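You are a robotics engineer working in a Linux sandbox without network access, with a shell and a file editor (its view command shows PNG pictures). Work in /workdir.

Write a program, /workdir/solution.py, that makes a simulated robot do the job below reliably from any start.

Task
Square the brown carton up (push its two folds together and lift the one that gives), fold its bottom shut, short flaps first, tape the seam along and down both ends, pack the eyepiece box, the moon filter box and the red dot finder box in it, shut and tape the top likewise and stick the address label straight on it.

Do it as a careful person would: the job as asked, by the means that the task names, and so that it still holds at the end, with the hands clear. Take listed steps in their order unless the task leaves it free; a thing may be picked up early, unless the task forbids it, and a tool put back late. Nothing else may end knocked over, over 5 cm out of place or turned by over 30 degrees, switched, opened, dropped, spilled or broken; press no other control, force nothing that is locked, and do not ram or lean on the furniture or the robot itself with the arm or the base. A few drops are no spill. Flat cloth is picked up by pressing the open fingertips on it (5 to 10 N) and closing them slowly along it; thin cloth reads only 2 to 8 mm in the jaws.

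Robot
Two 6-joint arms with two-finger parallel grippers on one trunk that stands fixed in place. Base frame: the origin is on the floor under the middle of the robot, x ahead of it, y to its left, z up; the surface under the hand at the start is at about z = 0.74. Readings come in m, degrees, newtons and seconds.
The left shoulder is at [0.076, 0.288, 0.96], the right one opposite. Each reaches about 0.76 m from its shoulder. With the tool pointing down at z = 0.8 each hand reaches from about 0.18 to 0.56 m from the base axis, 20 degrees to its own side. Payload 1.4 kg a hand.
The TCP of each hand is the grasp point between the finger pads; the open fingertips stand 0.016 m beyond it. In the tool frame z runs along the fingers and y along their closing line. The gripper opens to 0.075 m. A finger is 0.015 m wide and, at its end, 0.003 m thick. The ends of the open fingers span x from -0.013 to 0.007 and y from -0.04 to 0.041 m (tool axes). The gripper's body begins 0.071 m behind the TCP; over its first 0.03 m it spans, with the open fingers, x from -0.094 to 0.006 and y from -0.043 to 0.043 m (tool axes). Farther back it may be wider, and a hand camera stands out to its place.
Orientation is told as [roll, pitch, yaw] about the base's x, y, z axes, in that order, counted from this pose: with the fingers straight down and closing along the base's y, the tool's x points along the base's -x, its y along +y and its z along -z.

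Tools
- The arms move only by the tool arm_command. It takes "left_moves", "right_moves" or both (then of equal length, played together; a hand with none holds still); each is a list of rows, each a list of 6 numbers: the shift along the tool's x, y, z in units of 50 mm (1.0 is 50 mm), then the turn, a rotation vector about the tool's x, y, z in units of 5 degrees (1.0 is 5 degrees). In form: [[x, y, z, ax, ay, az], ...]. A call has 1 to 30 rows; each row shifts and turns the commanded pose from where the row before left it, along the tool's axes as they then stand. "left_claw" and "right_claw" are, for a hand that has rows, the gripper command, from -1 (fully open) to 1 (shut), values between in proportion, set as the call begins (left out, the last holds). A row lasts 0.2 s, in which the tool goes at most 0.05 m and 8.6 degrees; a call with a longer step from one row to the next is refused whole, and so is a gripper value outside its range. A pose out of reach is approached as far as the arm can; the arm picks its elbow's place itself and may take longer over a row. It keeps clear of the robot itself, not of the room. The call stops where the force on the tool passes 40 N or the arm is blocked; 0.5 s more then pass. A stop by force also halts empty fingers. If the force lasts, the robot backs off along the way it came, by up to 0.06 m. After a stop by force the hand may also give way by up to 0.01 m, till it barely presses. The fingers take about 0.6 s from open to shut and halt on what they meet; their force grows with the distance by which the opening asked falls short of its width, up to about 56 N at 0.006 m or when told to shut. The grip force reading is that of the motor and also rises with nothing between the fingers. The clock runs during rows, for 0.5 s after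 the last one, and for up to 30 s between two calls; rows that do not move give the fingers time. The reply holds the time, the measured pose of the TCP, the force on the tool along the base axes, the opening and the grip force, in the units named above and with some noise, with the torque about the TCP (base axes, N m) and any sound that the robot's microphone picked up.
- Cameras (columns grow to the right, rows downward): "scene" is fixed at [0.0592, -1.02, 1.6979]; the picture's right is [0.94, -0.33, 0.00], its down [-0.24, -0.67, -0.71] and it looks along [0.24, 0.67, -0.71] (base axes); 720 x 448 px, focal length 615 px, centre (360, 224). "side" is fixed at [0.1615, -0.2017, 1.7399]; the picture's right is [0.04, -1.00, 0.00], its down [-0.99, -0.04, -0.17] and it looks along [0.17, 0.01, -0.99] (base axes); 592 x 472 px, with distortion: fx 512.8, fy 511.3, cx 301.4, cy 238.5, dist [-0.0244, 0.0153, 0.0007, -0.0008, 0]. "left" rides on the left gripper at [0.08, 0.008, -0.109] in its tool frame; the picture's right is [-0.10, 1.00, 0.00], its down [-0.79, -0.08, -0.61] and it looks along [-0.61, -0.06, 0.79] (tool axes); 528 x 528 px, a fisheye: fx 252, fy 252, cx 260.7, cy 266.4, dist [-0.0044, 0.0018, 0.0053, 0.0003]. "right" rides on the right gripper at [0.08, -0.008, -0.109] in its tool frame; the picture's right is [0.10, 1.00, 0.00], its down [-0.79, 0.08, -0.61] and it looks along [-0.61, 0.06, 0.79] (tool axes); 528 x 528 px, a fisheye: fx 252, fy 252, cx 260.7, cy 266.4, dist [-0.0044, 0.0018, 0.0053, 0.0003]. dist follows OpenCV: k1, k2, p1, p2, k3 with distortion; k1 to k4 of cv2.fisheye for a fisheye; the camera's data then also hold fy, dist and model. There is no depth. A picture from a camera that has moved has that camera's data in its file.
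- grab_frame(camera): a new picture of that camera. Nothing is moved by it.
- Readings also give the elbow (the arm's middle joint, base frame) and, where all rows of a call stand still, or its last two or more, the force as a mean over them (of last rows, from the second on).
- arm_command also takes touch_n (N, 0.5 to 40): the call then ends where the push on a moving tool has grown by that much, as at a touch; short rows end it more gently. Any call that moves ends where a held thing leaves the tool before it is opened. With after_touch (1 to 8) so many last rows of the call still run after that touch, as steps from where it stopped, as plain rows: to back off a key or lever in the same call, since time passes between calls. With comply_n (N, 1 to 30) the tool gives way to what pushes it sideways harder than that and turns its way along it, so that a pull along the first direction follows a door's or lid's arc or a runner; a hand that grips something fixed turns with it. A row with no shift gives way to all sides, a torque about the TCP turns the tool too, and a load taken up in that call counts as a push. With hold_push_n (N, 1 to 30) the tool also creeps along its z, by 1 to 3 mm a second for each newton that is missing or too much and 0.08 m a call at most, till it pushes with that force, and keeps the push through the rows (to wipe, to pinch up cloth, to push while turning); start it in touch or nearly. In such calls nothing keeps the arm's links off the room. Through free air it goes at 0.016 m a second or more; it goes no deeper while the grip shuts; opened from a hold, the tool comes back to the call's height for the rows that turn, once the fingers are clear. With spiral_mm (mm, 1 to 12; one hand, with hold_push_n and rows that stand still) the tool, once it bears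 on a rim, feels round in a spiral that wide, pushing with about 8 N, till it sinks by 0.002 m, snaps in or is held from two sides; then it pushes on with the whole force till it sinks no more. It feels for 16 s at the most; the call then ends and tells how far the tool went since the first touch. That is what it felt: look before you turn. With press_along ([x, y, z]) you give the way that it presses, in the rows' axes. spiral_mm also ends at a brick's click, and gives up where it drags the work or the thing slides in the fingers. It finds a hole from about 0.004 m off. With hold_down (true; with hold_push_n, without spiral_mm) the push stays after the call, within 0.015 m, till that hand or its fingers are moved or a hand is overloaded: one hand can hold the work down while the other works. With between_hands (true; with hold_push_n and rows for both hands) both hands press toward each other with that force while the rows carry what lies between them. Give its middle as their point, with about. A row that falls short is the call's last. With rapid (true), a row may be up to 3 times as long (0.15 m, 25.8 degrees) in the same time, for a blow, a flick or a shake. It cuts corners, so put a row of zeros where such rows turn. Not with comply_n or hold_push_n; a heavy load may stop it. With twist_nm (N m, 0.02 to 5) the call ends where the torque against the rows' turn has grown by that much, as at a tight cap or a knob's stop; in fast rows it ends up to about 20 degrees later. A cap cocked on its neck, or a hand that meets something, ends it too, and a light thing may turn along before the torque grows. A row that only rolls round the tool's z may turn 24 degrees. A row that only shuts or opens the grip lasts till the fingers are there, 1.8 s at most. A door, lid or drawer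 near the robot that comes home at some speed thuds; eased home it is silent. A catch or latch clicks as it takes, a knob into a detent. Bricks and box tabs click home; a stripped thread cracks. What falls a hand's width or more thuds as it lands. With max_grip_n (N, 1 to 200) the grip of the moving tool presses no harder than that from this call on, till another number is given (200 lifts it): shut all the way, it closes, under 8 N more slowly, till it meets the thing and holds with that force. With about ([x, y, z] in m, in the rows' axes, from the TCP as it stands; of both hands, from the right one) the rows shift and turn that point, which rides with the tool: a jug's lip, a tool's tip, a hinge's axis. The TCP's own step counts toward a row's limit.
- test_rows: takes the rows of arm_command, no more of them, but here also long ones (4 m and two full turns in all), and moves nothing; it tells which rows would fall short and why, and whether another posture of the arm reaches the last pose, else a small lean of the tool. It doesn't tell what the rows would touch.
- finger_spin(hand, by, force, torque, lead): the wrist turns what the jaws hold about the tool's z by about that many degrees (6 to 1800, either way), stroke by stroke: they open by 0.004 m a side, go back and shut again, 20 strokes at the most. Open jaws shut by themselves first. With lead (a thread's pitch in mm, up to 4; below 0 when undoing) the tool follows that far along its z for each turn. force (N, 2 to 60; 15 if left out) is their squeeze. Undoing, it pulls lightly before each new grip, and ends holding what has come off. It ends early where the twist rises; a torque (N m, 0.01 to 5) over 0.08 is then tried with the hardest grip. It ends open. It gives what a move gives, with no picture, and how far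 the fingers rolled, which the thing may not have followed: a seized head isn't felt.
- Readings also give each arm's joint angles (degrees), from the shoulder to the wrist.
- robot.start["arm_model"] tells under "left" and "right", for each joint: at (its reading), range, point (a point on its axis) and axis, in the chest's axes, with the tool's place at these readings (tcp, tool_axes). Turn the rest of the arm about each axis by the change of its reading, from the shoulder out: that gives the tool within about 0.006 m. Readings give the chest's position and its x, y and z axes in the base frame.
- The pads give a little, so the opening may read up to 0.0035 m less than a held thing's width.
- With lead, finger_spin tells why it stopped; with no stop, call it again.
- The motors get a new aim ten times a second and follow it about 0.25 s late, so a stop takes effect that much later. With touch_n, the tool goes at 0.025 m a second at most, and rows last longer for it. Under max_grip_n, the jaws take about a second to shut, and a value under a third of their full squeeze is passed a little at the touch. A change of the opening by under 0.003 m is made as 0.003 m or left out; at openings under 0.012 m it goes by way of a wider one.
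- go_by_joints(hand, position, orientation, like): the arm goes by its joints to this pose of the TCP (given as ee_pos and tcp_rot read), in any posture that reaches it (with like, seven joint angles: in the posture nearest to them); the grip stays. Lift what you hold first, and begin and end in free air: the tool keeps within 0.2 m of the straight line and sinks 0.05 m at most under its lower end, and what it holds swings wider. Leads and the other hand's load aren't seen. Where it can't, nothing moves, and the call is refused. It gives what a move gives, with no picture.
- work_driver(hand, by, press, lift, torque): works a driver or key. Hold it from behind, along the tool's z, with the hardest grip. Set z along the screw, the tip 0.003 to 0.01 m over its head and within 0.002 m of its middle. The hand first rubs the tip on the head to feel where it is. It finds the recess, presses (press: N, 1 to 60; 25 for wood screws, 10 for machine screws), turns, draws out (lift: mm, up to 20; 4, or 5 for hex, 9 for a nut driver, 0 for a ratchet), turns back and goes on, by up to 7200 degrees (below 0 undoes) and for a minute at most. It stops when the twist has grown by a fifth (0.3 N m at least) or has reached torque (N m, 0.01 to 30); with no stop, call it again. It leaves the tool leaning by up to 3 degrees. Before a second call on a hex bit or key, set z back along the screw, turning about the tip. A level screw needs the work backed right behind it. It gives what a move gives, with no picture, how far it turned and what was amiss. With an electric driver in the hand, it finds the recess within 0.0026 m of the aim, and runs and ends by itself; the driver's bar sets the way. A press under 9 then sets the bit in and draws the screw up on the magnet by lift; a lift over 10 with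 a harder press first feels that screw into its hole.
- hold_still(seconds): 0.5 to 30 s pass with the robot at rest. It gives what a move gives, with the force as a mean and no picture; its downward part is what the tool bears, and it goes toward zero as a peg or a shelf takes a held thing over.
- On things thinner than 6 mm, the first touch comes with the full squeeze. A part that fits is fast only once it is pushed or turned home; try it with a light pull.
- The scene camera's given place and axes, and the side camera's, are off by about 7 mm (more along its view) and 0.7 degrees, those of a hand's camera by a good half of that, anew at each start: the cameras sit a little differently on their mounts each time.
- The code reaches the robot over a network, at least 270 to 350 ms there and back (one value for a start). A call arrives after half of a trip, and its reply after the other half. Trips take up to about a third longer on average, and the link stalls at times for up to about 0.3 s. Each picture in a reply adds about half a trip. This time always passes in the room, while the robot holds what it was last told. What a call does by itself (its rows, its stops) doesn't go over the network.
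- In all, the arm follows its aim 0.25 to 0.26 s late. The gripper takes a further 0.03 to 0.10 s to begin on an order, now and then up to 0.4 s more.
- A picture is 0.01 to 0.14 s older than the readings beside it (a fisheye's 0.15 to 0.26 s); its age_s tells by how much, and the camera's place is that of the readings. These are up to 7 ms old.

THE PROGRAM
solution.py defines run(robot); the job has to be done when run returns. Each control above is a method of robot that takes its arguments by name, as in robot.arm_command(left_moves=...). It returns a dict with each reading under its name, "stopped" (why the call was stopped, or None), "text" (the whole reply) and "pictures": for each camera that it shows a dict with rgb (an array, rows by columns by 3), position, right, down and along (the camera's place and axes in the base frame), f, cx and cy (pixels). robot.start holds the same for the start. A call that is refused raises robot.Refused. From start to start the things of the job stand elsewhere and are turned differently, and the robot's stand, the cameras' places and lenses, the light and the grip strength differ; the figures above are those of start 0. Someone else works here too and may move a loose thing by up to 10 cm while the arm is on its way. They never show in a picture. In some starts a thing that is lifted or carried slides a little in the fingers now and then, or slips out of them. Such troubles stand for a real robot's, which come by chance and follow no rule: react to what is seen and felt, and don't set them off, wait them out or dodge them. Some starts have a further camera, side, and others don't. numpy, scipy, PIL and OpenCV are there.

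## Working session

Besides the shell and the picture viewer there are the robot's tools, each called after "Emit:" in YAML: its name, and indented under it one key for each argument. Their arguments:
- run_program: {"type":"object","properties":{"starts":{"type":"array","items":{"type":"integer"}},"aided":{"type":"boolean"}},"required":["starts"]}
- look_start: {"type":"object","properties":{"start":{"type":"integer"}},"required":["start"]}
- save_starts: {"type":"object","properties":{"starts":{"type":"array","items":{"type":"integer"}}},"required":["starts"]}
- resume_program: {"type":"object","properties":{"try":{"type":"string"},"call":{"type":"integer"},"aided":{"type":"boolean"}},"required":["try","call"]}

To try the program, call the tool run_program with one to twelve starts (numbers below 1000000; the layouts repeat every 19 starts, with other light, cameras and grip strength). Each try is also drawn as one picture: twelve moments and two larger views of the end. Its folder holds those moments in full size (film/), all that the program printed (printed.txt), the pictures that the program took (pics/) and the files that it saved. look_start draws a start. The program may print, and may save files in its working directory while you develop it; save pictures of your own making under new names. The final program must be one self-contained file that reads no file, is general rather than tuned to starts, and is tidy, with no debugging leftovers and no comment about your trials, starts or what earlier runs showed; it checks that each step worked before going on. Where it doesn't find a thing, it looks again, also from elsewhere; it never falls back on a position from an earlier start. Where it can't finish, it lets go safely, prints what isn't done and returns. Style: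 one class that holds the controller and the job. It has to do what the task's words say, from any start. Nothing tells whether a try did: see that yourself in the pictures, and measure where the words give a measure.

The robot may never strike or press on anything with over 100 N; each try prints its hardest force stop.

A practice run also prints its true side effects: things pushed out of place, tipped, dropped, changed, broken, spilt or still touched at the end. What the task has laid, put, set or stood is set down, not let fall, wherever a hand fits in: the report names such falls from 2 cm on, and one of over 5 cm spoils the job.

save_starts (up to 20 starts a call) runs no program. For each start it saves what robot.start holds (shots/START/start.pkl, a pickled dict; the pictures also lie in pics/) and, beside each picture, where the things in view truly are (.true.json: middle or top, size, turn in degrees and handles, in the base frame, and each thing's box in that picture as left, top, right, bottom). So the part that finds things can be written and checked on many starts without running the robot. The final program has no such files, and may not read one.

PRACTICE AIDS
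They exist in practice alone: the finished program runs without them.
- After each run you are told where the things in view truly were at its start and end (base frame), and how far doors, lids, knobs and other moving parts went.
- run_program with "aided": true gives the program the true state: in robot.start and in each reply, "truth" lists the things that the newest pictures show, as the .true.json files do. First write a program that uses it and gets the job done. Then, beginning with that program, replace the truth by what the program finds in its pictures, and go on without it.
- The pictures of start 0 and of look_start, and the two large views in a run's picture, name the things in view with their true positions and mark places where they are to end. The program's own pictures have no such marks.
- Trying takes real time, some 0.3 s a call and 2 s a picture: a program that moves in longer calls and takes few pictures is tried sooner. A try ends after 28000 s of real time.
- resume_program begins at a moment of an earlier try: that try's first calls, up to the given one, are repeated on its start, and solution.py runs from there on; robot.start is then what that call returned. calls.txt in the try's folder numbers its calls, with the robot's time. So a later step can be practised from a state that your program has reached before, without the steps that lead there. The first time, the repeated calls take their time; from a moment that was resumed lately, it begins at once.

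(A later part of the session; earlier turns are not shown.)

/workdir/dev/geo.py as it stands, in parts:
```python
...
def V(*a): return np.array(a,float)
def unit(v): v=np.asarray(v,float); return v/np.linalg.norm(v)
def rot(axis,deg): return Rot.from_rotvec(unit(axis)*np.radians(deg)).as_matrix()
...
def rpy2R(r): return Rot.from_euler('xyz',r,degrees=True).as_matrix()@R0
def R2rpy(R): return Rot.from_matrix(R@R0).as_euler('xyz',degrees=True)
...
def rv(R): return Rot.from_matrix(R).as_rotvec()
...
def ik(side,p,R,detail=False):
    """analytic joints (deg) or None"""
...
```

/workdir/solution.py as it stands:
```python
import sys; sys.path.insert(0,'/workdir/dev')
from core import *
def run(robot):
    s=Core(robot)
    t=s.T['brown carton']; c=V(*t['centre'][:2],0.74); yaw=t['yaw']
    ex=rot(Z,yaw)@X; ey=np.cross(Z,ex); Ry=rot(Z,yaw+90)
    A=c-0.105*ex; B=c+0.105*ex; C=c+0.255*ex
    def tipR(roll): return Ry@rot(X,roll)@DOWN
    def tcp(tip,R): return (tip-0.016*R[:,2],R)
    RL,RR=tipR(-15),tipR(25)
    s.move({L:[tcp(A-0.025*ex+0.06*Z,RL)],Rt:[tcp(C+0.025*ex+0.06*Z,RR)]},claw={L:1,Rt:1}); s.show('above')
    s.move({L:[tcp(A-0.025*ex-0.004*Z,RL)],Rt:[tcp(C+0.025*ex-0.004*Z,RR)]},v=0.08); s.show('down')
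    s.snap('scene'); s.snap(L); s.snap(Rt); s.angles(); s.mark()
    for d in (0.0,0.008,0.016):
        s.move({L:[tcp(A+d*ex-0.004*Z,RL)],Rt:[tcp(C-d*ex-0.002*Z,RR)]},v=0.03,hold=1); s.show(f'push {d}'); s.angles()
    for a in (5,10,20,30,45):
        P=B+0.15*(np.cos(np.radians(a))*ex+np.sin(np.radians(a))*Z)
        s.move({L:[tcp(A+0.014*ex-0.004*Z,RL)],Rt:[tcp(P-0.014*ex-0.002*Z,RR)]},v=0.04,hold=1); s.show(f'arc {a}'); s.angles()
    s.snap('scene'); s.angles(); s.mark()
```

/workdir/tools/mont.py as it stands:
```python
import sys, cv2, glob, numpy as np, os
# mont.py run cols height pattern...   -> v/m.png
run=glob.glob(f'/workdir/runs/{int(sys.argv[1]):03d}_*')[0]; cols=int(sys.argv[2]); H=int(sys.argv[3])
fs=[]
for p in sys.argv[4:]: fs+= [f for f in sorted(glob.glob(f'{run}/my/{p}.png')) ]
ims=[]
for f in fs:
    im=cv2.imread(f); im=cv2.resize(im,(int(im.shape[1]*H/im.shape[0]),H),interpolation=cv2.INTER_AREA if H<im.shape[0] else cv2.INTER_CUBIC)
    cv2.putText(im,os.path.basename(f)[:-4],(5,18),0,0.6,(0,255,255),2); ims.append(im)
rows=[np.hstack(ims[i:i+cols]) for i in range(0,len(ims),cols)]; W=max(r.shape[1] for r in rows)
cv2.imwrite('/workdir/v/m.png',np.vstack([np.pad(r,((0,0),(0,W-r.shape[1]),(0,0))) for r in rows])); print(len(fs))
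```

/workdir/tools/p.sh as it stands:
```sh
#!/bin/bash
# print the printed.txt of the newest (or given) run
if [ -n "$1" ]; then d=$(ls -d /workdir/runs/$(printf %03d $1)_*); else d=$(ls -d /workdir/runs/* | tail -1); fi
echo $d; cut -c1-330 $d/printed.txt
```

```bash
cd /workdir; tools/p.sh; python3 tools/mont.py 4 2 448 '*'
```

```text
/workdir/runs/004_start5
Traceback (most recent call last):
  File "solution.py", line 11, in run
    s.move({L:[tcp(A-0.025*ex+0.06*Z,RL)],Rt:[tcp(C+0.025*ex+0.06*Z,RR)]},claw={L:1,Rt:1}); s.show('above')
    ~~~~~~^^^^^^^^^^^^^^^^^^^^^^^^^^^^^^^^^^^^^^^^^^^^^^^^^^^^^^^^^^^^^^^^^^^^^^^^^^^^^^^^
  File "/workdir/dev/core.py", line 65, in move
    if min(m)<0: i=int(np.argmin(m)); raise RuntimeError(f'unreachable {h} row {i}/{N} {seq[h][i][0]} {R2rpy(seq[h][i][1])} q={ik(h,*seq[h][i])}')
                                      ^^^^^^^^^^^^^^^^^^^^^^^^^^^^^^^^^^^^^^^^^^^^^^^^^^^^^^^^^^^^^^^^^^^^^^^^^^^^^^^^^^^^^^^^^^^^^^^^^^^^^^^^^^^^
RuntimeError: unreachable right row 13/14 [ 0.495 -0.425  0.815] [25.  0. 18.] q=NoneTraceback (most recent call last):
  File "/workdir/tools/mont.py", line 10, in <module>
    rows=[np.hstack(ims[i:i+cols]) for i in range(0,len(ims),cols)]; W=max(r.shape[1] for r in rows)
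                                                                       ~~~^^^^^^^^^^^^^^^^^^^^^^^^^^
ValueError: max() iterable argument is empty
```

View /workdir/v/m.png

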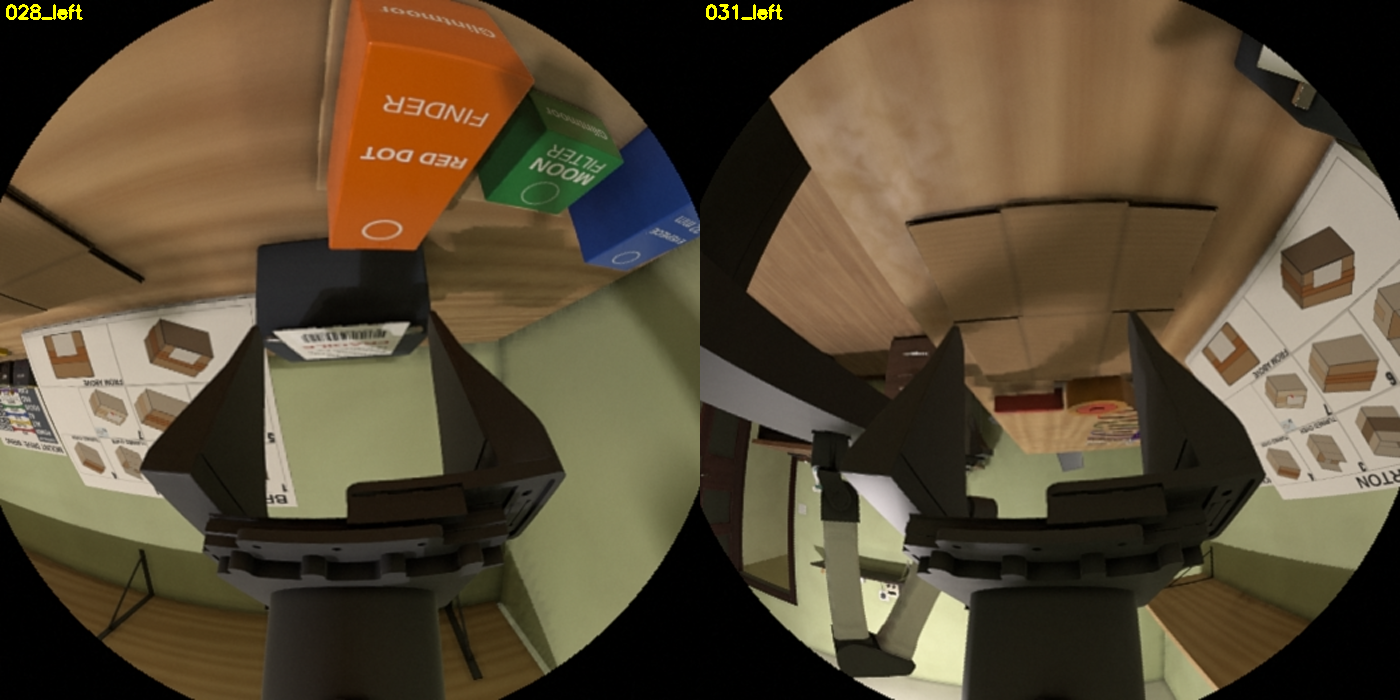

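```bash
cd /workdir; cat > dev/dry.py <<'E'
# dry.py START  |  dry.py RUN CALL (also arms dev/resume.txt)
import sys, os, glob, json, pickle, runpy
sys.path.insert(0,'/workdir/dev')
from geo import *
class Fake:
    class Refused(Exception): pass
    def __init__(s,a):
        if len(a)==1:
            n=int(a[0]); s.start=pickle.load(open(f'/workdir/shots/{n}/start.pkl','rb')); T={}
            for f in glob.glob(f'/workdir/shots/{n}/pics/*.true.json'):
                for t in json.load(open(f))['things']: T[t['name']]=t
            s.start['truth']=list(T.values()); s.pics=s.start['pictures']
        else:
            run=os.path.basename(glob.glob(f'/workdir/runs/{int(a[0]):03d}_*')[0]); open('/workdir/dev/resume.txt','w').write(f'{run} {a[1]}'); print('resume',run,a[1])
            st=pickle.load(open(f'/workdir/runs/{run}/state.pkl','rb'))[int(a[1])]; s.start=dict(st[2]); s.start['pictures']={}
            s.pics=pickle.load(open(f'/workdir/shots/{int(run.split("start")[1].split("_")[0])%19}/start.pkl','rb'))['pictures']
        s.r=dict(s.start); s.P={h:(np.array(s.r[h+'_ee_pos']),rpy2R(s.r[h+'_tcp_rot'])) for h in('left','right')}
        if len(a)>1: s.P=dict(st[0])
    def rep(s):
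        r=dict(s.r); r['pictures']={}; r['stopped']=None; r['text']=''
        for h,(p,R) in s.P.items(): r[h+'_ee_pos']=list(p); r[h+'_tcp_rot']=list(R2rpy(R))
        return r
    def arm_command(s,**k):
        for h in('left','right'):
            rows=k.get(h+'_moves',[]); assert len(rows)<=30
            for row in rows:
                p,R=s.P[h]; row=np.array(row); assert np.linalg.norm(row[:3])<=1.0001 and np.linalg.norm(row[3:])*5<=8.6 or k.get('rapid'),row
                s.P[h]=(p+R@row[:3]*.05,R@Rot.from_rotvec(np.radians(row[3:]*5)).as_matrix())
        s.r['time']+=0.85+0.2*max(len(k.get(h+'_moves',[])) for h in s.P)
        return s.rep()
    def go_by_joints(s,hand,position,orientation,like=None): s.P[hand]=(np.array(position),rpy2R(orientation)); s.r['time']+=3; return s.rep()
    def hold_still(s,seconds): s.r['time']+=seconds; return s.rep()
    def grab_frame(s,camera): r=s.rep(); r['pictures']={camera:s.pics[camera]}; return r
os.makedirs('/tmp/dry',exist_ok=True); os.chdir('/tmp/dry')
import io, contextlib
f=Fake(sys.argv[1:]); buf=io.StringIO()
try:
    with contextlib.redirect_stdout(buf): runpy.run_path('/workdir/solution.py')['run'](f)
    print('dry ok, t=',round(f.r['time'],1))
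except Exception as e:
    import traceback; print(buf.getvalue()[-300:]); print(''.join(traceback.format_exception(e)[-4:])[-900:])
E
sed -i 's/def tipR(roll): return Ry@rot(X,roll)@DOWN/def tipR(roll): return Ry@rot(X,roll)@rot(Y,-25)@DOWN/' solution.py; python3 dev/dry.py 5
```

```text
dry ok, t= 18.9
```

Emit:
run_program:
  starts: [5]
  aided: true

```text
start 5: the program ran to its end; ended at 22 s after 14 calls; force stops 0; side effects: none; picture: runs/005_start5/film.png
truly, at the start (base frame, m): brown carton middle [0.406, -0.152, 0.742], turned -72.0 degrees; eyepiece box middle [0.453, 0.121, 0.771], turned 122.0 degrees; brown carton inside top [0.363, -0.166, 0.819], turned -72.0 degrees; moon filter box middle [0.416, 0.18, 0.761], turned 122.0 degrees; red dot finder box middle [0.379, 0.239, 0.769], turned 122.0 degrees; address label middle [0.59, 0.117, 0.815], turned -75.0 degrees; goods board middle [0.416, 0.18, 0.744], turned 122.0 degrees; brown carton left bottom flap middle [0.316, -0.15, 0.748], turned to 0.0 degrees (shut 90.0, open 0.0); brown carton front bottom flap middle [0.321, -0.179, 0.742], turned to -0.0 degrees (shut 90.0, open 0.0); brown carton left wall middle [0.396, -0.123, 0.748], turned to 2.0 degrees (shut 90.0, open 0.0); brown carton back bottom flap middle [0.368, -0.322, 0.751], turned to 0.0 degrees (shut 90.0, open 0.0); brown carton left top flap middle [0.477, -0.097, 0.748], turned to 0.0 degrees (shut 90.0, open 0.0); brown carton front top flap middle [0.49, -0.125, 0.742], turned to -0.0 degrees (shut 90.0, open 0.0); brown carton back wall middle [0.452, -0.295, 0.751], turned to 178.0 degrees (shut 90.0, open 0.0); brown carton right bottom flap middle [0.381, -0.349, 0.744], turned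 to -0.0 degrees (shut 90.0, open 0.0); label feeder middle [0.616, 0.123, 0.777], turned -75.0 degrees
truly, at the end (base frame, m): brown carton middle [0.405, -0.138, 0.742], turned -75.0 degrees; eyepiece box middle [0.453, 0.121, 0.771], turned 122.0 degrees; brown carton inside top [0.362, -0.149, 0.818], turned -75.0 degrees; moon filter box middle [0.416, 0.18, 0.761], turned 122.0 degrees; red dot finder box middle [0.379, 0.239, 0.769], turned 122.0 degrees; address label middle [0.59, 0.117, 0.815], turned -75.0 degrees; brown carton left wall middle [0.397, -0.109, 0.748], turned to 2.0 degrees (shut 90.0, open 0.0); brown carton right wall middle [0.451, -0.312, 0.744], turned to 2.0 degrees (shut 90.0, open 0.0); brown carton left bottom flap middle [0.315, -0.13, 0.748], turned to 0.0 degrees (shut 90.0, open 0.0); brown carton back wall middle [0.443, -0.283, 0.751], turned to 178.0 degrees (shut 90.0, open 0.0); brown carton left top flap middle [0.48, -0.087, 0.748], turned to 0.0 degrees (shut 90.0, open 0.0); brown carton right top flap middle [0.533, -0.29, 0.744], turned to -0.0 degrees (shut 90.0, open 0.0); brown carton right bottom flap middle [0.369, -0.333, 0.744], turned to -0.0 degrees (shut 90.0, open 0.0); brown carton front bottom flap middle [0.319, -0.16, 0.742], turned to 0.0 degrees (shut 90.0, open 0.0); brown carton back top flap middle [0.529, -0.26, 0.751], turned to 0.0 degrees (shut 90.0, open 0.0); brown carton back bottom flap middle [0.357, -0.305, 0.751], turned to 0.0 degrees (shut 90.0, open 0.0)
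truly, parts that move: brown carton left bottom flap turns from 90 (shut) to 0 (open) degrees: 0 at the start, 0 to 0 on the way, 0 at the end; brown carton front bottom flap turns from 90 (shut) to 0 (open) degrees: -0 at the start, -0 to -0 on the way, 0 at the end; brown carton left wall turns from 90 (shut) to 0 (open) degrees: 2 at the start, 2 to 2 on the way, 2 at the end; brown carton back bottom flap turns from 90 (shut) to 0 (open) degrees: 0 at the start, 0 to 0 on the way, 0 at the end; brown carton left top flap turns from 90 (shut) to 0 (open) degrees: 0 at the start, 0 to 0 on the way, 0 at the end; brown carton front top flap turns from 90 (shut) to 0 (open) degrees: -0 at the start, -0 to -0 on the way, 0 at the end; brown carton back wall turns from 90 (shut) to 0 (open) degrees: 178 at the start, 178 to 178 on the way, 178 at the end; brown carton right bottom flap turns from 90 (shut) to 0 (open) degrees: -0 at the start, -0 to -0 on the way, -0 at the end
', [0.458, -0.514, 0.769], 6.0, 0)]
[9] arc 5 | l p[ 0.362 -0.034  0.76 ] e[-8.2 30.5 10. ] r[ 7.1  2.1 -0.5] F[-4.5  6.4 13.3] w0.0 | r p[ 0.48  -0.392  0.76 ] e[ 4.5 -3.2 -4. ] r[ 0.3 -1.4 -0.2] F[ 1.3 -0.6 -0.3] w0.0
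   truth: {'right wall': 2.0, 'left wall': 2.0, 'back wall': 178.0, 'right B': -0.0, 'left B': 0.0, 'left T': 0.0, 'back T': 0.0, 'back B': 0.0, 'front B': 0.0} [('brown carton', [0.406, -0.142, 0.742], -75.0, 0), ('red tape gun', [0.458, -0.514, 0.769], 6.0, 0)]
[10] arc 10 | l p[ 0.362 -0.034  0.76 ] e[-8.2 30.5 10. ] r[ 7.1  2.1 -0.6] F[-4.2  6.8 12.3] w0.0 | r p[ 0.476 -0.39   0.771] e[ 0.8 -2.6 -5.7] r[ 0.5 -0.2 -0.1] F[ 1.7 -1.2 -0.2] w0.0
   truth: {'right wall': 2.0, 'left wall': 2.0, 'back wall': 178.0, 'left B': 0.0, 'right B': -0.0, 'left T': 0.0, 'back T': 0.0, 'front B': 0.0, 'back B': 0.0} [('brown carton', [0.405, -0.138, 0.742], -75.0, 0), ('red tape gun', [0.458, -0.514, 0.769], 6.0, 0)]
[11] arc 20 | l p[ 0.362 -0.034  0.76 ] e[-8.2 30.5 10. ] r[ 7.1  2.1 -0.6] F[-3.1  8.5 13.6] w0.0 | r p[ 0.475 -0.382  0.796] e[ 1.6 -1.5 -6. ] r[ 0.5 -0.1 -0. ] F[ 2.5 -1.1 -0.6] w0.0
   truth: {'right wall': 2.0, 'left wall': 2.0, 'back wall': 178.0, 'left B': 0.0, 'right B': -0.0, 'left T': 0.0, 'back T': 0.0, 'front B': 0.0, 'back B': 0.0} [('brown carton', [0.405, -0.138, 0.742], -75.0, 0), ('red tape gun', [0.458, -0.514, 0.769], 6.0, 0)]
[12] arc 30 | l p[ 0.362 -0.034  0.76 ] e[-8.2 30.5 10. ] r[ 7.1  2.1 -0.6] F[-4.6  7.1 13. ] w0.0 | r p[ 0.47  -0.371  0.822] e[ 0.7 -0.8 -4.3] r[ 0.5 -0.1 -0. ] F[ 1.1 -0.2 -0.1] w0.0
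   truth: {'left wall': 2.0, 'right wall': 2.0, 'back wall': 178.0, 'left B': 0.0, 'right B': -0.0, 'left T': 0.0, 'back T': 0.0, 'front B': 0.0, 'back B': 0.0} [('brown carton', [0.405, -0.138, 0.742], -75.0, 0), ('red tape gun', [0.458, -0.514, 0.769], 6.0, 0)]
[13] arc 45 | l p[ 0.362 -0.034  0.76 ] e[-8.2 30.5 10. ] r[ 7.1  2.1 -0.6] F[-4.4  5.9 13.5] w0.0 | r p[ 0.463 -0.348  0.852] e[ 0.8 -0.3 -5. ] r[ 0.5 -0.1  0. ] F[ 1.3 -0.3  0.2] w0.0
   truth: {'left wall': 2.0, 'right wall': 2.0, 'left B': 0.0, 'back wall': 178.0, 'left T': 0.0, 'right B': -0.0, 'front B': 0.0, 'back T': 0.0, 'back B': 0.0, 'front T': 0.0} [('brown carton', [0.405, -0.138, 0.742], -75.0, 0)]
   truth: {'left wall': 2.0, 'right wall': 2.0, 'left B': 0.0, 'back wall': 178.0, 'left T': 0.0, 'right T': -0.0, 'right B': -0.0, 'front B': 0.0, 'back T': 0.0, 'back B': 0.0} [('brown carton', [0.405, -0.138, 0.742], -75.0, 0)]
== mark 14 t=20.9
```

```bash
cd /workdir; tools/p.sh; python3 tools/mont.py 5 2 448 '*'
```

```text
/workdir/runs/005_start5
[1] above | l p[ 0.36  -0.027  0.819] e[ 2.3 -0.1  5.4] r[-0.3 -0.  -0.4] F[0.9 1.1 0.3] w0.0 | r p[ 0.487 -0.424  0.817] e[-1.2  1.7  3.8] r[-0.7  0.  -0.3] F[-3.8  1.4  0.6] w0.0
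[2] down | l p[ 0.361 -0.029  0.76 ] e[ 3.2 -2.5 10.4] r[-0.6 -0.2 -0.2] F[-1.8  1.9  7.8] w0.0 | r p[ 0.493 -0.419  0.781] e[ 5.2  7.6 32.1] r[ 2.2 -1.9 -0.5] F[-1.6  1.2  9.8] w0.0
   truth: {'right wall': 2.0, 'left wall': 2.0, 'back wall': 178.0, 'right B': -0.0, 'left T': 0.0, 'left B': 0.0, 'back T': 0.0, 'back B': 0.0, 'front T': -0.0} [('brown carton', [0.406, -0.152, 0.742], -72.0, 0), ('red tape gun', [0.457, -0.504, 0.772], 6.0, 9)]
== mark 5 t=5.3 
[6] push 0.0 | l p[ 0.362 -0.032  0.76 ] e[-4.2 18.8 10.3] r[ 3.7  1.2 -0.4] F[-4.5  5.8  9.6] w0.0 | r p[ 0.492 -0.4    0.767] e[11.3  2.2 15.6] r[ 1.5 -2.8 -0.1] F[ 1.8 -0.8  7.4] w0.0
   truth: {'right wall': 2.0, 'left wall': 2.0, 'back wall': 178.0, 'right B': -0.0, 'left T': 0.0, 'left B': 0.0, 'back T': 0.0, 'back B': 0.0, 'front T': -0.0} [('brown carton', [0.406, -0.151, 0.742], -72.0, 0), ('red tape gun', [0.458, -0.506, 0.772], 6.0, 9)]
[7] push 0.008 | l p[ 0.362 -0.033  0.76 ] e[-6.5 25.7 10.1] r[ 5.3  1.7 -0.5] F[-4.6  7.5 11.8] w0.0 | r p[ 0.492 -0.399  0.766] e[14.2 -4.6 14.9] r[ 0.5 -3.6 -0. ] F[ 2.4 -1.4  4.6] w0.0
   truth: {'right wall': 2.0, 'left wall': 2.0, 'back wall': 178.0, 'right B': -0.0, 'left T': 0.0, 'left B': 0.0, 'back T': 0.0, 'back B': 0.0, 'front T': -0.0} [('brown carton', [0.406, -0.151, 0.742], -72.0, 0), ('red tape gun', [0.458, -0.506, 0.772], 6.0, 9)]
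[8] push 0.016 | l p[ 0.362 -0.034  0.76 ] e[-8.8 32.4  9.9] r[ 7.   2.2 -0.5] F[-5.2  8.9 11.7] w0.0 | r p[ 0.485 -0.393  0.76 ] e[ 9.6 -5.7  8.6] r[ 0.1 -2.5 -0.1] F[-0.1 -1.8  3.8] w0.0
   truth: {'right wall': 2.0, 'left wall': 2.0, 'back wall': 178.0, 'right B': -0.0, 'left B': 0.0, 'left T': 0.0, 'back T': 0.0, 'back B': 0.0, 'front B': 0.0} [('brown carton', [0.406, -0.143, 0.742], -74.0, 0), ('red tape gun', [0.458, -0.514, 0.769], 6.0, 0)]
[9] arc 5 | l p[ 0.362 -0.034  0.76 ] e[-8.2 30.5 10. ] r[ 7.1  2.1 -0.5] F[-4.5  6.4 13.3] w0.0 | r p[ 0.48  -0.392  0.76 ] e[ 4.5 -3.2 -4. ] r[ 0.3 -1.4 -0.2] F[ 1.3 -0.6 -0.3] w0.0
   truth: {'right wall': 2.0, 'left wall': 2.0, 'back wall': 178.0, 'right B': -0.0, 'left B': 0.0, 'left T': 0.0, 'back T': 0.0, 'back B': 0.0, 'front B': 0.0} [('brown carton', [0.406, -0.142, 0.742], -75.0, 0), ('red tape gun', [0.458, -0.514, 0.769], 6.0, 0)]
[10] arc 10 | l p[ 0.362 -0.034  0.76 ] e[-8.2 30.5 10. ] r[ 7.1  2.1 -0.6] F[-4.2  6.8 12.3] w0.0 | r p[ 0.476 -0.39   0.771] e[ 0.8 -2.6 -5.7] r[ 0.5 -0.2 -0.1] F[ 1.7 -1.2 -0.2] w0.0
   truth: {'right wall': 2.0, 'left wall': 2.0, 'back wall': 178.0, 'left B': 0.0, 'right B': -0.0, 'left T': 0.0, 'back T': 0.0, 'front B': 0.0, 'back B': 0.0} [('brown carton', [0.405, -0.138, 0.742], -75.0, 0), ('red tape gun', [0.458, -0.514, 0.769], 6.0, 0)]
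[11] arc 20 | l p[ 0.362 -0.034  0.76 ] e[-8.2 30.5 10. ] r[ 7.1  2.1 -0.6] F[-3.1  8.5 13.6] w0.0 | r p[ 0.475 -0.382  0.796] e[ 1.6 -1.5 -6. ] r[ 0.5 -0.1 -0. ] F[ 2.5 -1.1 -0.6] w0.0
   truth: {'right wall': 2.0, 'left wall': 2.0, 'back wall': 178.0, 'left B': 0.0, 'right B': -0.0, 'left T': 0.0, 'back T': 0.0, 'front B': 0.0, 'back B': 0.0} [('brown carton', [0.405, -0.138, 0.742], -75.0, 0), ('red tape gun', [0.458, -0.514, 0.769], 6.0, 0)]
[12] arc 30 | l p[ 0.362 -0.034  0.76 ] e[-8.2 30.5 10. ] r[ 7.1  2.1 -0.6] F[-4.6  7.1 13. ] w0.0 | r p[ 0.47  -0.371  0.822] e[ 0.7 -0.8 -4.3] r[ 0.5 -0.1 -0. ] F[ 1.1 -0.2 -0.1] w0.0
   truth: {'left wall': 2.0, 'right wall': 2.0, 'back wall': 178.0, 'left B': 0.0, 'right B': -0.0, 'left T': 0.0, 'back T': 0.0, 'front B': 0.0, 'back B': 0.0} [('brown carton', [0.405, -0.138, 0.742], -75.0, 0), ('red tape gun', [0.458, -0.514, 0.769], 6.0, 0)]
[13] arc 45 | l p[ 0.362 -0.034  0.76 ] e[-8.2 30.5 10. ] r[ 7.1  2.1 -0.6] F[-4.4  5.9 13.5] w0.0 | r p[ 0.463 -0.348  0.852] e[ 0.8 -0.3 -5. ] r[ 0.5 -0.1  0. ] F[ 1.3 -0.3  0.2] w0.0
   truth: {'left wall': 2.0, 'right wall': 2.0, 'left B': 0.0, 'back wall': 178.0, 'left T': 0.0, 'right B': -0.0, 'front B': 0.0, 'back T': 0.0, 'back B': 0.0, 'front T': 0.0} [('brown carton', [0.405, -0.138, 0.742], -75.0, 0)]
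   truth: {'left wall': 2.0, 'right wall': 2.0, 'left B': 0.0, 'back wall': 178.0, 'left T': 0.0, 'right T': -0.0, 'right B': -0.0, 'front B': 0.0, 'back T': 0.0, 'back B': 0.0} [('brown carton', [0.405, -0.138, 0.742], -75.0, 0)]
== mark 14 t=20.9 
4
```

View /workdir/v/m.png

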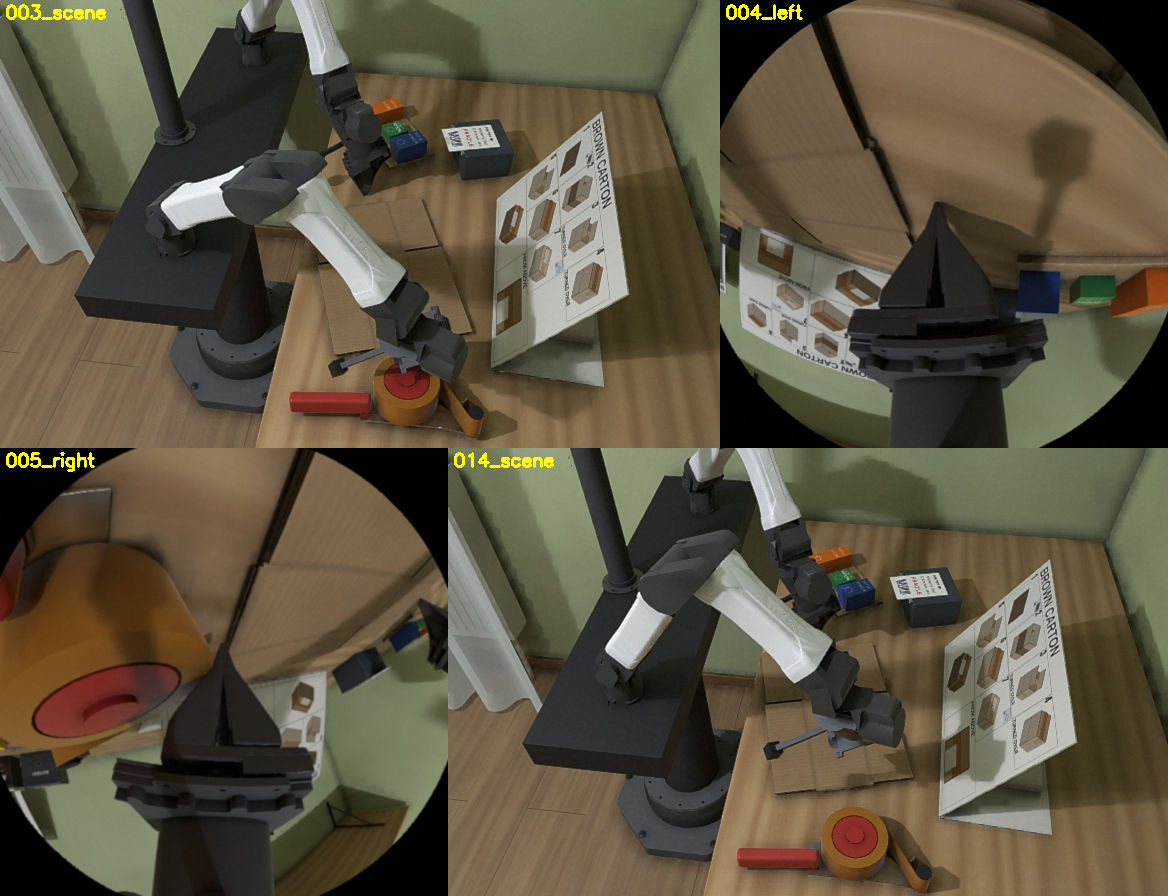

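```bash
cd /workdir
python3 - <<'E'
t=open('/workdir/dev/core.py').read()
a=t.index("    def show("); b=t.index("    def notes(")
t=t[:a]+'''    def show(s,tag='',hs=(L,Rt),tr=True):
        o=f'[{s.n}] {tag}'
        f=lambda v,k=1:','.join(f'{x*k:.0f}' for x in v)
        for h in hs:
            p,R=s.pose(h); c=s.cmd[h]
            o+=f' |{h[0]} {f(p,1000)} e{f(p-c[0],1000)} r{f(np.degrees(rv(R@c[1].T)))} F{f(s.force(h))} w{s.r[h+"_grip_width"]*1000:.0f}'
        if s.r.get('stopped'): o+=' STOP '+str(s.r['stopped'])[:40]
        print(o+(' '+s.changes() if tr else '')); s.notes()
    def changes(s):
        last=s.__dict__.setdefault('_last',{}); o=[]
        for k in s.seen:
            t=s.T[k]
            if k in('inside','back wall') : continue
            v=(round(t['now']),) if 'now' in t else (*[round(x*1000) for x in t['centre']],round(t['yaw']),t['tilt'])
            n='W' if k.endswith('wall') else (k[0]+k.split()[1][0].upper() if 'now' in t else {'brown carton':'C','red tape gun':'G'}.get(k,k[:5]))
            if n not in last and not s.start_n: last[n]=v
            if n not in last or max(abs(a-b) for a,b in zip(v,last[n]))>1: o.append(n+'='+','.join(map(str,v))); last[n]=v
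        return ' '.join(o)
    def servo(s,tg,n=2,tol=0.0015,**k):
        for _ in range(n):
            e={h:tg[h][0]-s.pose(h)[0] for h in tg}
            if max(np.linalg.norm(x) for x in e.values())<tol: break
            s.move({h:[(s.cmd[h][0]+np.clip(e[h],-.015,.015),s.cmd[h][1])] for h in tg},**k)
'''+t[b:]
t=t.replace("        s.states={}\n","        s.states={}; s.start_n=s.n\n")
open('/workdir/dev/core.py','w').write(t)
E
cat > solution.py <<'E'
import sys; sys.path.insert(0,'/workdir/dev')
from core import *
def run(robot):
    s=Core(robot); s.changes()
    t=s.T['brown carton']; c=V(*t['centre'][:2],0.74); yaw=t['yaw']
    ex=rot(Z,yaw)@X; ey=np.cross(Z,ex); Ry=rot(Z,yaw+90)
    A=c-0.105*ex; B=c+0.105*ex; C=c+0.255*ex
    def tipR(roll): return Ry@rot(X,roll)@rot(Y,-15)@DOWN
    def tcp(tip,R): return (tip-0.016*R[:,2],R)
    RL,RR=tipR(-12),tipR(15)
    s.move({L:[tcp(A-0.02*ex+0.07*Z,RL)],Rt:[tcp(C+0.02*ex+0.07*Z,RR)]},claw={L:1,Rt:1}); s.show('above')
    s.move({L:[tcp(A-0.02*ex-0.006*Z,RL)],Rt:[tcp(C+0.02*ex-0.006*Z,RR)]},v=0.08); s.show('down')
    dz={h:s.pose(h)[0][2]-s.cmd[h][0][2]-0.006 for h in (L,Rt)}; print(dz)
    A=A+dz[L]*Z; B=B+dz[Rt]*Z; C=C+dz[Rt]*Z
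    tg={L:tcp(A-0.02*ex+0.003*Z,RL),Rt:tcp(C+0.02*ex+0.003*Z,RR)}
    s.move({h:[tg[h]] for h in tg}); s.show('up'); s.servo(tg); s.show('servo')
    oL=s.cmd[L][0]-tg[L][0]; oR=s.cmd[Rt][0]-tg[Rt][0]
    s.mark()
    for d in (0.0,0.01,0.02):
        s.move({L:[tcp(A+d*ex+0.003*Z+oL,RL)],Rt:[tcp(C-d*ex+0.003*Z+oR,RR)]},v=0.03,hold=1); s.show(f'push {d}')
    for a in (5,10,20,30,45):
        P=B+0.15*(np.cos(np.radians(a))*ex+np.sin(np.radians(a))*Z)
        s.move({L:[tcp(A+0.018*ex+oL,RL)],Rt:[tcp(P-0.018*ex+oR,RR)]},v=0.04,hold=1); s.show(f'arc {a}')
    s.snap('scene'); s.mark()
E
python3 dev/dry.py 2
```

```text
dry ok, t= 19.1
```

Emit:
run_program:
  starts: [2]
  aided: true

```text
start 2: the program ran to its end; ended at 22 s after 14 calls; force stops 0; side effects: parcel right is still touched; parcel left is still touched; picture: runs/006_start2/film.png
truly, at the start (base frame, m): brown carton middle [0.363, -0.044, 0.742], turned -88.0 degrees; eyepiece box middle [0.427, 0.162, 0.771], turned 168.0 degrees; brown carton inside top [0.318, -0.045, 0.818], turned -88.0 degrees; moon filter box middle [0.358, 0.176, 0.761], turned 168.0 degrees; red dot finder box middle [0.29, 0.19, 0.769], turned 168.0 degrees; address label middle [0.543, 0.246, 0.815], turned -101.0 degrees; brown carton left wall middle [0.362, -0.014, 0.748], turned to 2.0 degrees (shut 90.0, open 0.0); brown carton left bottom flap middle [0.277, -0.016, 0.748], turned to 0.0 degrees (shut 90.0, open 0.0); brown carton front bottom flap middle [0.274, -0.047, 0.742], turned to 0.0 degrees (shut 90.0, open 0.0); goods board middle [0.358, 0.176, 0.744], turned 168.0 degrees; brown carton back wall middle [0.367, -0.194, 0.751], turned to 178.0 degrees (shut 90.0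, open 0.0); brown carton back bottom flap middle [0.278, -0.196, 0.751], turned to 0.0 degrees (shut 90.0, open 0.0); brown carton left top flap middle [0.447, -0.011, 0.748], turned to 0.0 degrees (shut 90.0, open 0.0); brown carton front top flap middle [0.452, -0.041, 0.742], turned to 0.0 degrees (shut 90.0, open 0.0); brown carton right wall middle [0.368, -0.224, 0.744], turned to 2.0 degrees (shut 90.0, open 0.0); brown carton right bottom flap middle [0.283, -0.226, 0.744], turned to -0.0 degrees (shut 90.0, open 0.0)
truly, at the end (base frame, m): brown carton middle [0.363, -0.026, 0.771], turned -87.0 degrees; eyepiece box middle [0.427, 0.162, 0.771], turned 168.0 degrees; brown carton inside top [0.317, -0.008, 0.844], turned -87.0 degrees; moon filter box middle [0.358, 0.176, 0.761], turned 168.0 degrees; red dot finder box middle [0.29, 0.19, 0.769], turned 168.0 degrees; address label middle [0.543, 0.246, 0.815], turned -101.0 degrees; brown carton left wall middle [0.361, 0.004, 0.769], turned to 2.0 degrees (shut 90.0, open 0.0); brown carton right wall middle [0.373, -0.199, 0.823], turned to 2.0 degrees (shut 90.0, open 0.0); goods board middle [0.358, 0.176, 0.744], turned 168.0 degrees; brown carton left bottom flap middle [0.276, -0.001, 0.769], turned to 0.0 degrees (shut 90.0, open 0.0); brown carton back wall middle [0.371, -0.168, 0.821], turned to 178.0 degrees (shut 90.0, open 0.0); brown carton right bottom flap middle [0.288, -0.203, 0.823], turned to -0.0 degrees (shut 90.0, open 0.0); brown carton left top flap middle [0.446, 0.009, 0.769], turned to 0.0 degrees (shut 90.0, open 0.0); brown carton right top flap middle [0.458, -0.193, 0.823], turned to -0.0 degrees (shut 90.0, open 0.0); brown carton front bottom flap middle [0.274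, -0.032, 0.771], turned to 0.0 degrees (shut 90.0, open 0.0); brown carton back bottom flap middle [0.283, -0.173, 0.821], turned to 0.0 degrees (shut 90.0, open 0.0)
truly, parts that move: brown carton left wall turns from 90 (shut) to 0 (open) degrees: 2 at the start, 2 to 2 on the way, 2 at the end; brown carton left bottom flap turns from 90 (shut) to 0 (open) degrees: 0 at the start, 0 to 0 on the way, 0 at the end; brown carton front bottom flap turns from 90 (shut) to 0 (open) degrees: 0 at the start, 0 to 0 on the way, 0 at the end; brown carton back wall turns from 90 (shut) to 0 (open) degrees: 178 at the start, 178 to 178 on the way, 178 at the end; brown carton back bottom flap turns from 90 (shut) to 0 (open) degrees: 0 at the start, 0 to 0 on the way, 0 at the end; brown carton left top flap turns from 90 (shut) to 0 (open) degrees: 0 at the start, 0 to 0 on the way, 0 at the end; brown carton front top flap turns from 90 (shut) to 0 (open) degrees: 0 at the start, 0 to 0 on the way, 0 at the end; brown carton right wall turns from 90 (shut) to 0 (open) degrees: 2 at the start, 2 to 2 on the way, 2 at the end
[1] above |l 356,84,831 e2,0,6 r-0,-0,-0 F2,-0,1 w0 |r 370,-324,828 e1,-1,3 r-0,-0,-0 F-2,1,1 w0 
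[2] down |l 357,83,762 e3,-1,13 r-0,-0,-0 F-2,2,11 w0 |r 371,-325,754 e2,-2,5 r-1,-0,-0 F-0,-1,4 w0 
{'left': np.float64(0.00708291152845642), 'right': np.float64(-0.000728203230275554)}
[3] up |l 357,83,764 e3,-1,-1 r-0,-0,-0 F0,1,1 w0 |r 371,-324,755 e2,-1,-3 r-0,-0,-0 F-0,-0,0 w0 
[5] servo |l 352,85,764 e3,-1,-3 r-0,-0,-0 F2,-1,-1 w0 |r 368,-323,757 e1,-1,-4 r-0,-0,-0 F0,-0,-1 w0 
== mark 5 t=7.8 
[6] push 0.0 |l 352,67,770 e1,1,3 r-0,-1,-0 F-2,2,0 w0 |r 364,-302,758 e-1,-1,-3 r0,1,-0 F0,-1,-0 w0 
[7] push 0.01 |l 351,59,769 e0,3,1 r0,-0,-0 F-1,1,1 w0 |r 365,-295,757 e-1,-4,-4 r-0,0,-0 F2,-2,-2 w0 C=363,-36,742,-88,0
[8] push 0.02 |l 349,59,765 e-2,12,-2 r2,0,-0 F-2,3,1 w0 |r 367,-293,757 e2,-11,-4 r-2,0,-0 F1,-4,0 w0 
[9] arc 5 |l 349,59,764 e-2,11,0 r2,0,0 F-0,3,2 w0 |r 366,-293,765 e1,-10,-6 r-2,-0,-0 F-0,-3,-2 w0 C=361,-35,744,-88,1
[10] arc 10 |l 348,59,764 e-3,11,0 r2,0,0 F-1,3,2 w0 |r 365,-292,777 e-0,-11,-7 r-2,-0,-0 F-0,-3,-1 w0 C=361,-35,747,-88,3
[11] arc 20 |l 348,59,764 e-2,11,-0 r2,0,0 F-1,5,3 w0 |r 365,-289,803 e0,-15,-7 r-3,-0,-1 F-0,-3,-0 w0 C=361,-34,755,-88,7
[12] arc 30 |l 349,61,764 e-2,12,-0 r2,0,0 F-1,4,3 w0 |r 367,-283,826 e3,-20,-7 r-4,-1,-1 F0,-5,-1 w0 C=362,-32,762,-87,11
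[13] arc 45 |l 349,63,763 e-2,15,-1 r3,0,0 F-0,5,4 w0 |r 370,-271,857 e7,-32,-7 r-7,-1,-2 F-0,-8,0 w0 C=363,-27,771,-87,16
== mark 14 t=21.3
```

```bash
cd /workdir; cat > solution.py <<'E'
import sys; sys.path.insert(0,'/workdir/dev')
from core import *
def run(robot):
    s=Core(robot); s.changes()
    for i in range(7):
        pl,pr=s.pose(L)[0],s.pose(Rt)[0]; u=unit(pl-pr); uh=unit(u*V(1,1,0))
        s.move({L:[(s.cmd[L][0]-0.008*uh,rot(X,-1.5)@s.cmd[L][1])],Rt:[(s.cmd[Rt][0]+0.008*u,rot(X,1.5)@s.cmd[Rt][1])]},v=0.03,hold=2); s.show('sq'); s.mark()
        if s.T['left wall']['now']>15: break
    s.snap('scene'); s.snap(Rt)
E
python3 dev/dry.py 6 14
```

```text
resume 006_start2 14
dry ok, t= 32.8
```

Emit:
resume_program:
  try: "006_start2"
  call: 14
  aided: true

```text
start 2: the program ran to its end; ended at 35 s after 9 calls; force stops 0; side effects: parcel right is still touched; parcel left is still touched; picture: runs/007_start2/film.png
truly, at the start (base frame, m): brown carton middle [0.363, -0.044, 0.742], turned -88.0 degrees; eyepiece box middle [0.427, 0.162, 0.771], turned 168.0 degrees; brown carton inside top [0.318, -0.045, 0.818], turned -88.0 degrees; moon filter box middle [0.358, 0.176, 0.761], turned 168.0 degrees; red dot finder box middle [0.29, 0.19, 0.769], turned 168.0 degrees; address label middle [0.543, 0.246, 0.815], turned -101.0 degrees; brown carton left wall middle [0.362, -0.014, 0.748], turned to 2.0 degrees (shut 90.0, open 0.0); brown carton left bottom flap middle [0.277, -0.016, 0.748], turned to 0.0 degrees (shut 90.0, open 0.0); brown carton front bottom flap middle [0.274, -0.047, 0.742], turned to 0.0 degrees (shut 90.0, open 0.0); goods board middle [0.358, 0.176, 0.744], turned 168.0 degrees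; brown carton back wall middle [0.367, -0.194, 0.751], turned to 178.0 degrees (shut 90.0, open 0.0); brown carton back bottom flap middle [0.278, -0.196, 0.751], turned to 0.0 degrees (shut 90.0, open 0.0); brown carton left top flap middle [0.447, -0.011, 0.748], turned to 0.0 degrees (shut 90.0, open 0.0); brown carton front top flap middle [0.452, -0.041, 0.742], turned to 0.0 degrees (shut 90.0, open 0.0); brown carton right wall middle [0.368, -0.224, 0.744], turned to 2.0 degrees (shut 90.0, open 0.0); brown carton right bottom flap middle [0.283, -0.226, 0.744], turned to -0.0 degrees (shut 90.0, open 0.0)
truly, at the end (base frame, m): brown carton middle [0.37, -0.02, 0.769], turned -83.0 degrees; eyepiece box middle [0.427, 0.162, 0.771], turned 168.0 degrees; brown carton inside top [0.323, -0.006, 0.843], turned -83.0 degrees; moon filter box middle [0.358, 0.176, 0.761], turned 168.0 degrees; red dot finder box middle [0.29, 0.19, 0.769], turned 168.0 degrees; address label middle [0.543, 0.246, 0.815], turned -101.0 degrees; brown carton left wall middle [0.366, 0.01, 0.767], turned to 2.1 degrees (shut 90.0, open 0.0); brown carton right wall middle [0.392, -0.192, 0.818], turned to 2.0 degrees (shut 90.0, open 0.0); goods board middle [0.358, 0.176, 0.744], turned 168.0 degrees; brown carton left bottom flap middle [0.282, -0.001, 0.767], turned to 0.0 degrees (shut 90.0, open 0.0); brown carton right bottom flap middle [0.308, -0.203, 0.818], turned to -0.0 degrees (shut 90.0, open 0.0); brown carton back wall middle [0.388, -0.162, 0.816], turned to 178.0 degrees (shut 90.0, open 0.0); brown carton left top flap middle [0.45, 0.021, 0.767], turned to 0.0 degrees (shut 90.0, open 0.0); brown carton right top flap middle [0.476, -0.181, 0.818], turned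 to -0.0 degrees (shut 90.0, open 0.0); brown carton front bottom flap middle [0.282, -0.032, 0.769], turned to 0.0 degrees (shut 90.0, open 0.0); brown carton back bottom flap middle [0.3, -0.173, 0.816], turned to 0.0 degrees (shut 90.0, open 0.0)
truly, parts that move: brown carton left wall turns from 90 (shut) to 0 (open) degrees: 2 at the start, 2 to 2.1 on the way, 2.1 at the end; brown carton left bottom flap turns from 90 (shut) to 0 (open) degrees: 0 at the start, 0 to 0 on the way, 0 at the end; brown carton front bottom flap turns from 90 (shut) to 0 (open) degrees: 0 at the start, 0 to 0 on the way, 0 at the end; brown carton back wall turns from 90 (shut) to 0 (open) degrees: 178 at the start, 178 to 178 on the way, 178 at the end; brown carton back bottom flap turns from 90 (shut) to 0 (open) degrees: 0 at the start, 0 to 0 on the way, 0 at the end; brown carton left top flap turns from 90 (shut) to 0 (open) degrees: 0 at the start, 0 to 0 on the way, 0 at the end; brown carton front top flap turns from 90 (shut) to 0 (open) degrees: 0 at the start, 0 to 0 on the way, 0 at the end; brown carton right wall turns from 90 (shut) to 0 (open) degrees: 2 at the start, 2 to 2 on the way, 2 at the end
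[15] sq |l 348,65,763 e-3,24,-1 r5,0,1 F-1,6,5 w0 |r 372,-269,858 e8,-37,-4 r-8,-2,-2 F1,-9,2 w0 C=363,-24,771,-86,16
== mark 15 t=23.4 
[16] sq |l 349,65,763 e-3,33,-1 r7,0,1 F-2,9,7 w0 |r 374,-267,857 e11,-43,-2 r-10,-2,-3 F1,-11,3 w0 
== mark 16 t=25.1 
[17] sq |l 349,65,763 e-4,41,-2 r9,1,1 F-1,10,9 w0 |r 377,-266,856 e15,-50,-1 r-11,-3,-3 F1,-13,3 w0 C=365,-23,771,-85,16
== mark 17 t=26.8 
[18] sq |l 349,65,762 e-4,49,-2 r10,1,1 F-2,12,11 w0 |r 381,-265,855 e19,-57,-0 r-13,-4,-4 F1,-14,4 w0 
== mark 18 t=28.4 
[19] sq |l 349,65,762 e-5,57,-2 r12,1,2 F-2,13,13 w0 |r 384,-264,853 e24,-63,-0 r-14,-5,-4 F1,-16,4 w0 C=367,-22,770,-84,16
== mark 19 t=30.1 
[20] sq |l 349,65,762 e-6,65,-3 r14,2,3 F-2,15,15 w0 |r 388,-264,851 e28,-70,0 r-16,-6,-5 F1,-17,5 w0 C=369,-21,769,-83,15
== mark 20 t=31.7 
[21] sq |l 350,65,761 e-6,72,-3 r16,2,3 F-2,16,16 w0 |r 392,-263,849 e33,-77,-0 r-17,-7,-6 F1,-19,5 w0 
== mark 21 t=33.4
```

```bash
cd /workdir; python3 - <<'E'
t=open('/workdir/dev/core.py').read()
t=t.replace("""s.n+=1; s.take(r); return r""","""s.n+=1; s.take(r)
        if name!='grab_frame':
            with open('log.pkl','ab') as f: pickle.dump((s.n,name,dict(s.cmd),s.r),f)
        return r""")
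open('/workdir/dev/core.py','w').write(t)
E
cat >> dev/geo.py <<'E'
def fkq(side,q,jac=False):
    """analytic FK from six joint angles (deg); jac: 6x6 per radian"""
    s=1 if side=='left' else -1
    q=np.radians(q); az=-s*q[0]; er=V(np.cos(az),np.sin(az),0); et=V(-np.sin(az),np.cos(az),0)
    dirn=lambda a: er*np.sin(a)+Z*np.cos(a)
    b=V(0.06,0.3*s,0.96); sh=b+0.02*er; el=sh+0.264*dirn(q[1]); j4=el+0.2522*dirn(q[1]+q[2]-np.radians(13.75))
    u=dirn(q[1]+q[2]+q[3]); w=j4+0.074*u; sd=s*(q[4]-np.pi/2); z=u*np.cos(sd)+et*np.sin(sd)
    x0=np.cross(et,u); y0=np.cross(z,x0); r=-s*q[5]; x=x0*np.cos(r)+y0*np.sin(r)
    R=np.column_stack([x,np.cross(z,x),z]); p=w+0.1663*z+0.044*x
    if not jac: return p,R
    ax=[-s*Z,et,et,et,s*np.cross(u,et),-s*z]; pt=[b,sh,el,j4,w,w]
    return p,R,np.array([np.r_[np.cross(a,p-c),a] for a,c in zip(ax,pt)]).T
def readlog(run):
    import pickle,glob
    f=open(glob.glob(f'/workdir/runs/{run:03d}_*')[0]+'/log.pkl','rb'); o=[]
    while True:
        try: o.append(pickle.load(f))
        except EOFError: return o
E
cat > /tmp/t.py <<'E'
import sys; sys.path.insert(0,'/workdir/dev')
from geo import *
import pickle
np.set_printoptions(precision=2,suppress=True,linewidth=150)
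for h in('left','right'):
    q=V(20,30,100,30,110,15); p,R,J=fkq(h,q,True); print(ik(h,p,R), np.abs(np.array([np.r_[fkq(h,q+1e-3*e)[0]-p,rv(fkq(h,q+1e-3*e)[1]@R.T)]/np.radians(1e-3) for e in np.eye(6)]).T-J).max())
st=pickle.load(open('/workdir/runs/007_start2/state.pkl','rb'))
for n in (15,18,21):
    cmd,_,r,_=st[n]
    for h in('left','right'):
        q=np.delete(r[h+'_joint angles'],2); dq=np.radians(q-ik(h,*cmd[h])); J=fkq(h,q,True)[2]
        tau=J.T@np.r_[r[h+'_mean force'],r[h+'_moment']]; print(h,np.degrees(dq),tau,tau/dq)
E
python3 /tmp/t.py; python3 tools/mont.py 7 2 528 '*'
```

```text
[ 20.  30. 100.  30. 110.  15.] 3.5683916811968253e-06
[ 20.  30. 100.  30. 110.  15.] 3.5683916811968253e-06
left [-0.93 -0.98  0.73  3.57  3.69 -1.45] [-1.59 -0.69  1.03  0.97  0.69 -0.25] [97.71 40.38 80.36 15.51 10.78  9.87]
right [-2.27  0.06 -0.35 -0.5   8.06 -2.65] [-2.91 -0.61 -0.71 -0.19  1.6  -0.43] [  73.5  -540.34  114.94   21.94   11.37    9.33]
left [-2.1  -1.91  0.9   8.18  6.88 -3.04] [-3.07 -2.08  1.33  1.7   1.29 -0.47] [83.64 62.22 84.83 11.89 10.76  8.79]
right [-3.62 -0.75 -1.16 -0.32 12.5  -4.16] [-4.62 -1.2  -1.15 -0.18  2.46 -0.65] [73.21 91.56 56.37 31.62 11.26  8.95]
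left [-3.09 -2.85  0.87 13.48 10.22 -4.08] [-4.35 -3.48  1.43  2.33  1.84 -0.59] [80.72 69.98 94.45  9.92 10.29  8.28]
right [-5.06 -1.39 -1.39 -1.35 16.9  -5.85] [-6.49 -1.61 -1.41 -0.34  3.31 -0.92] [73.54 66.34 58.03 14.32 11.23  8.98]
2
```

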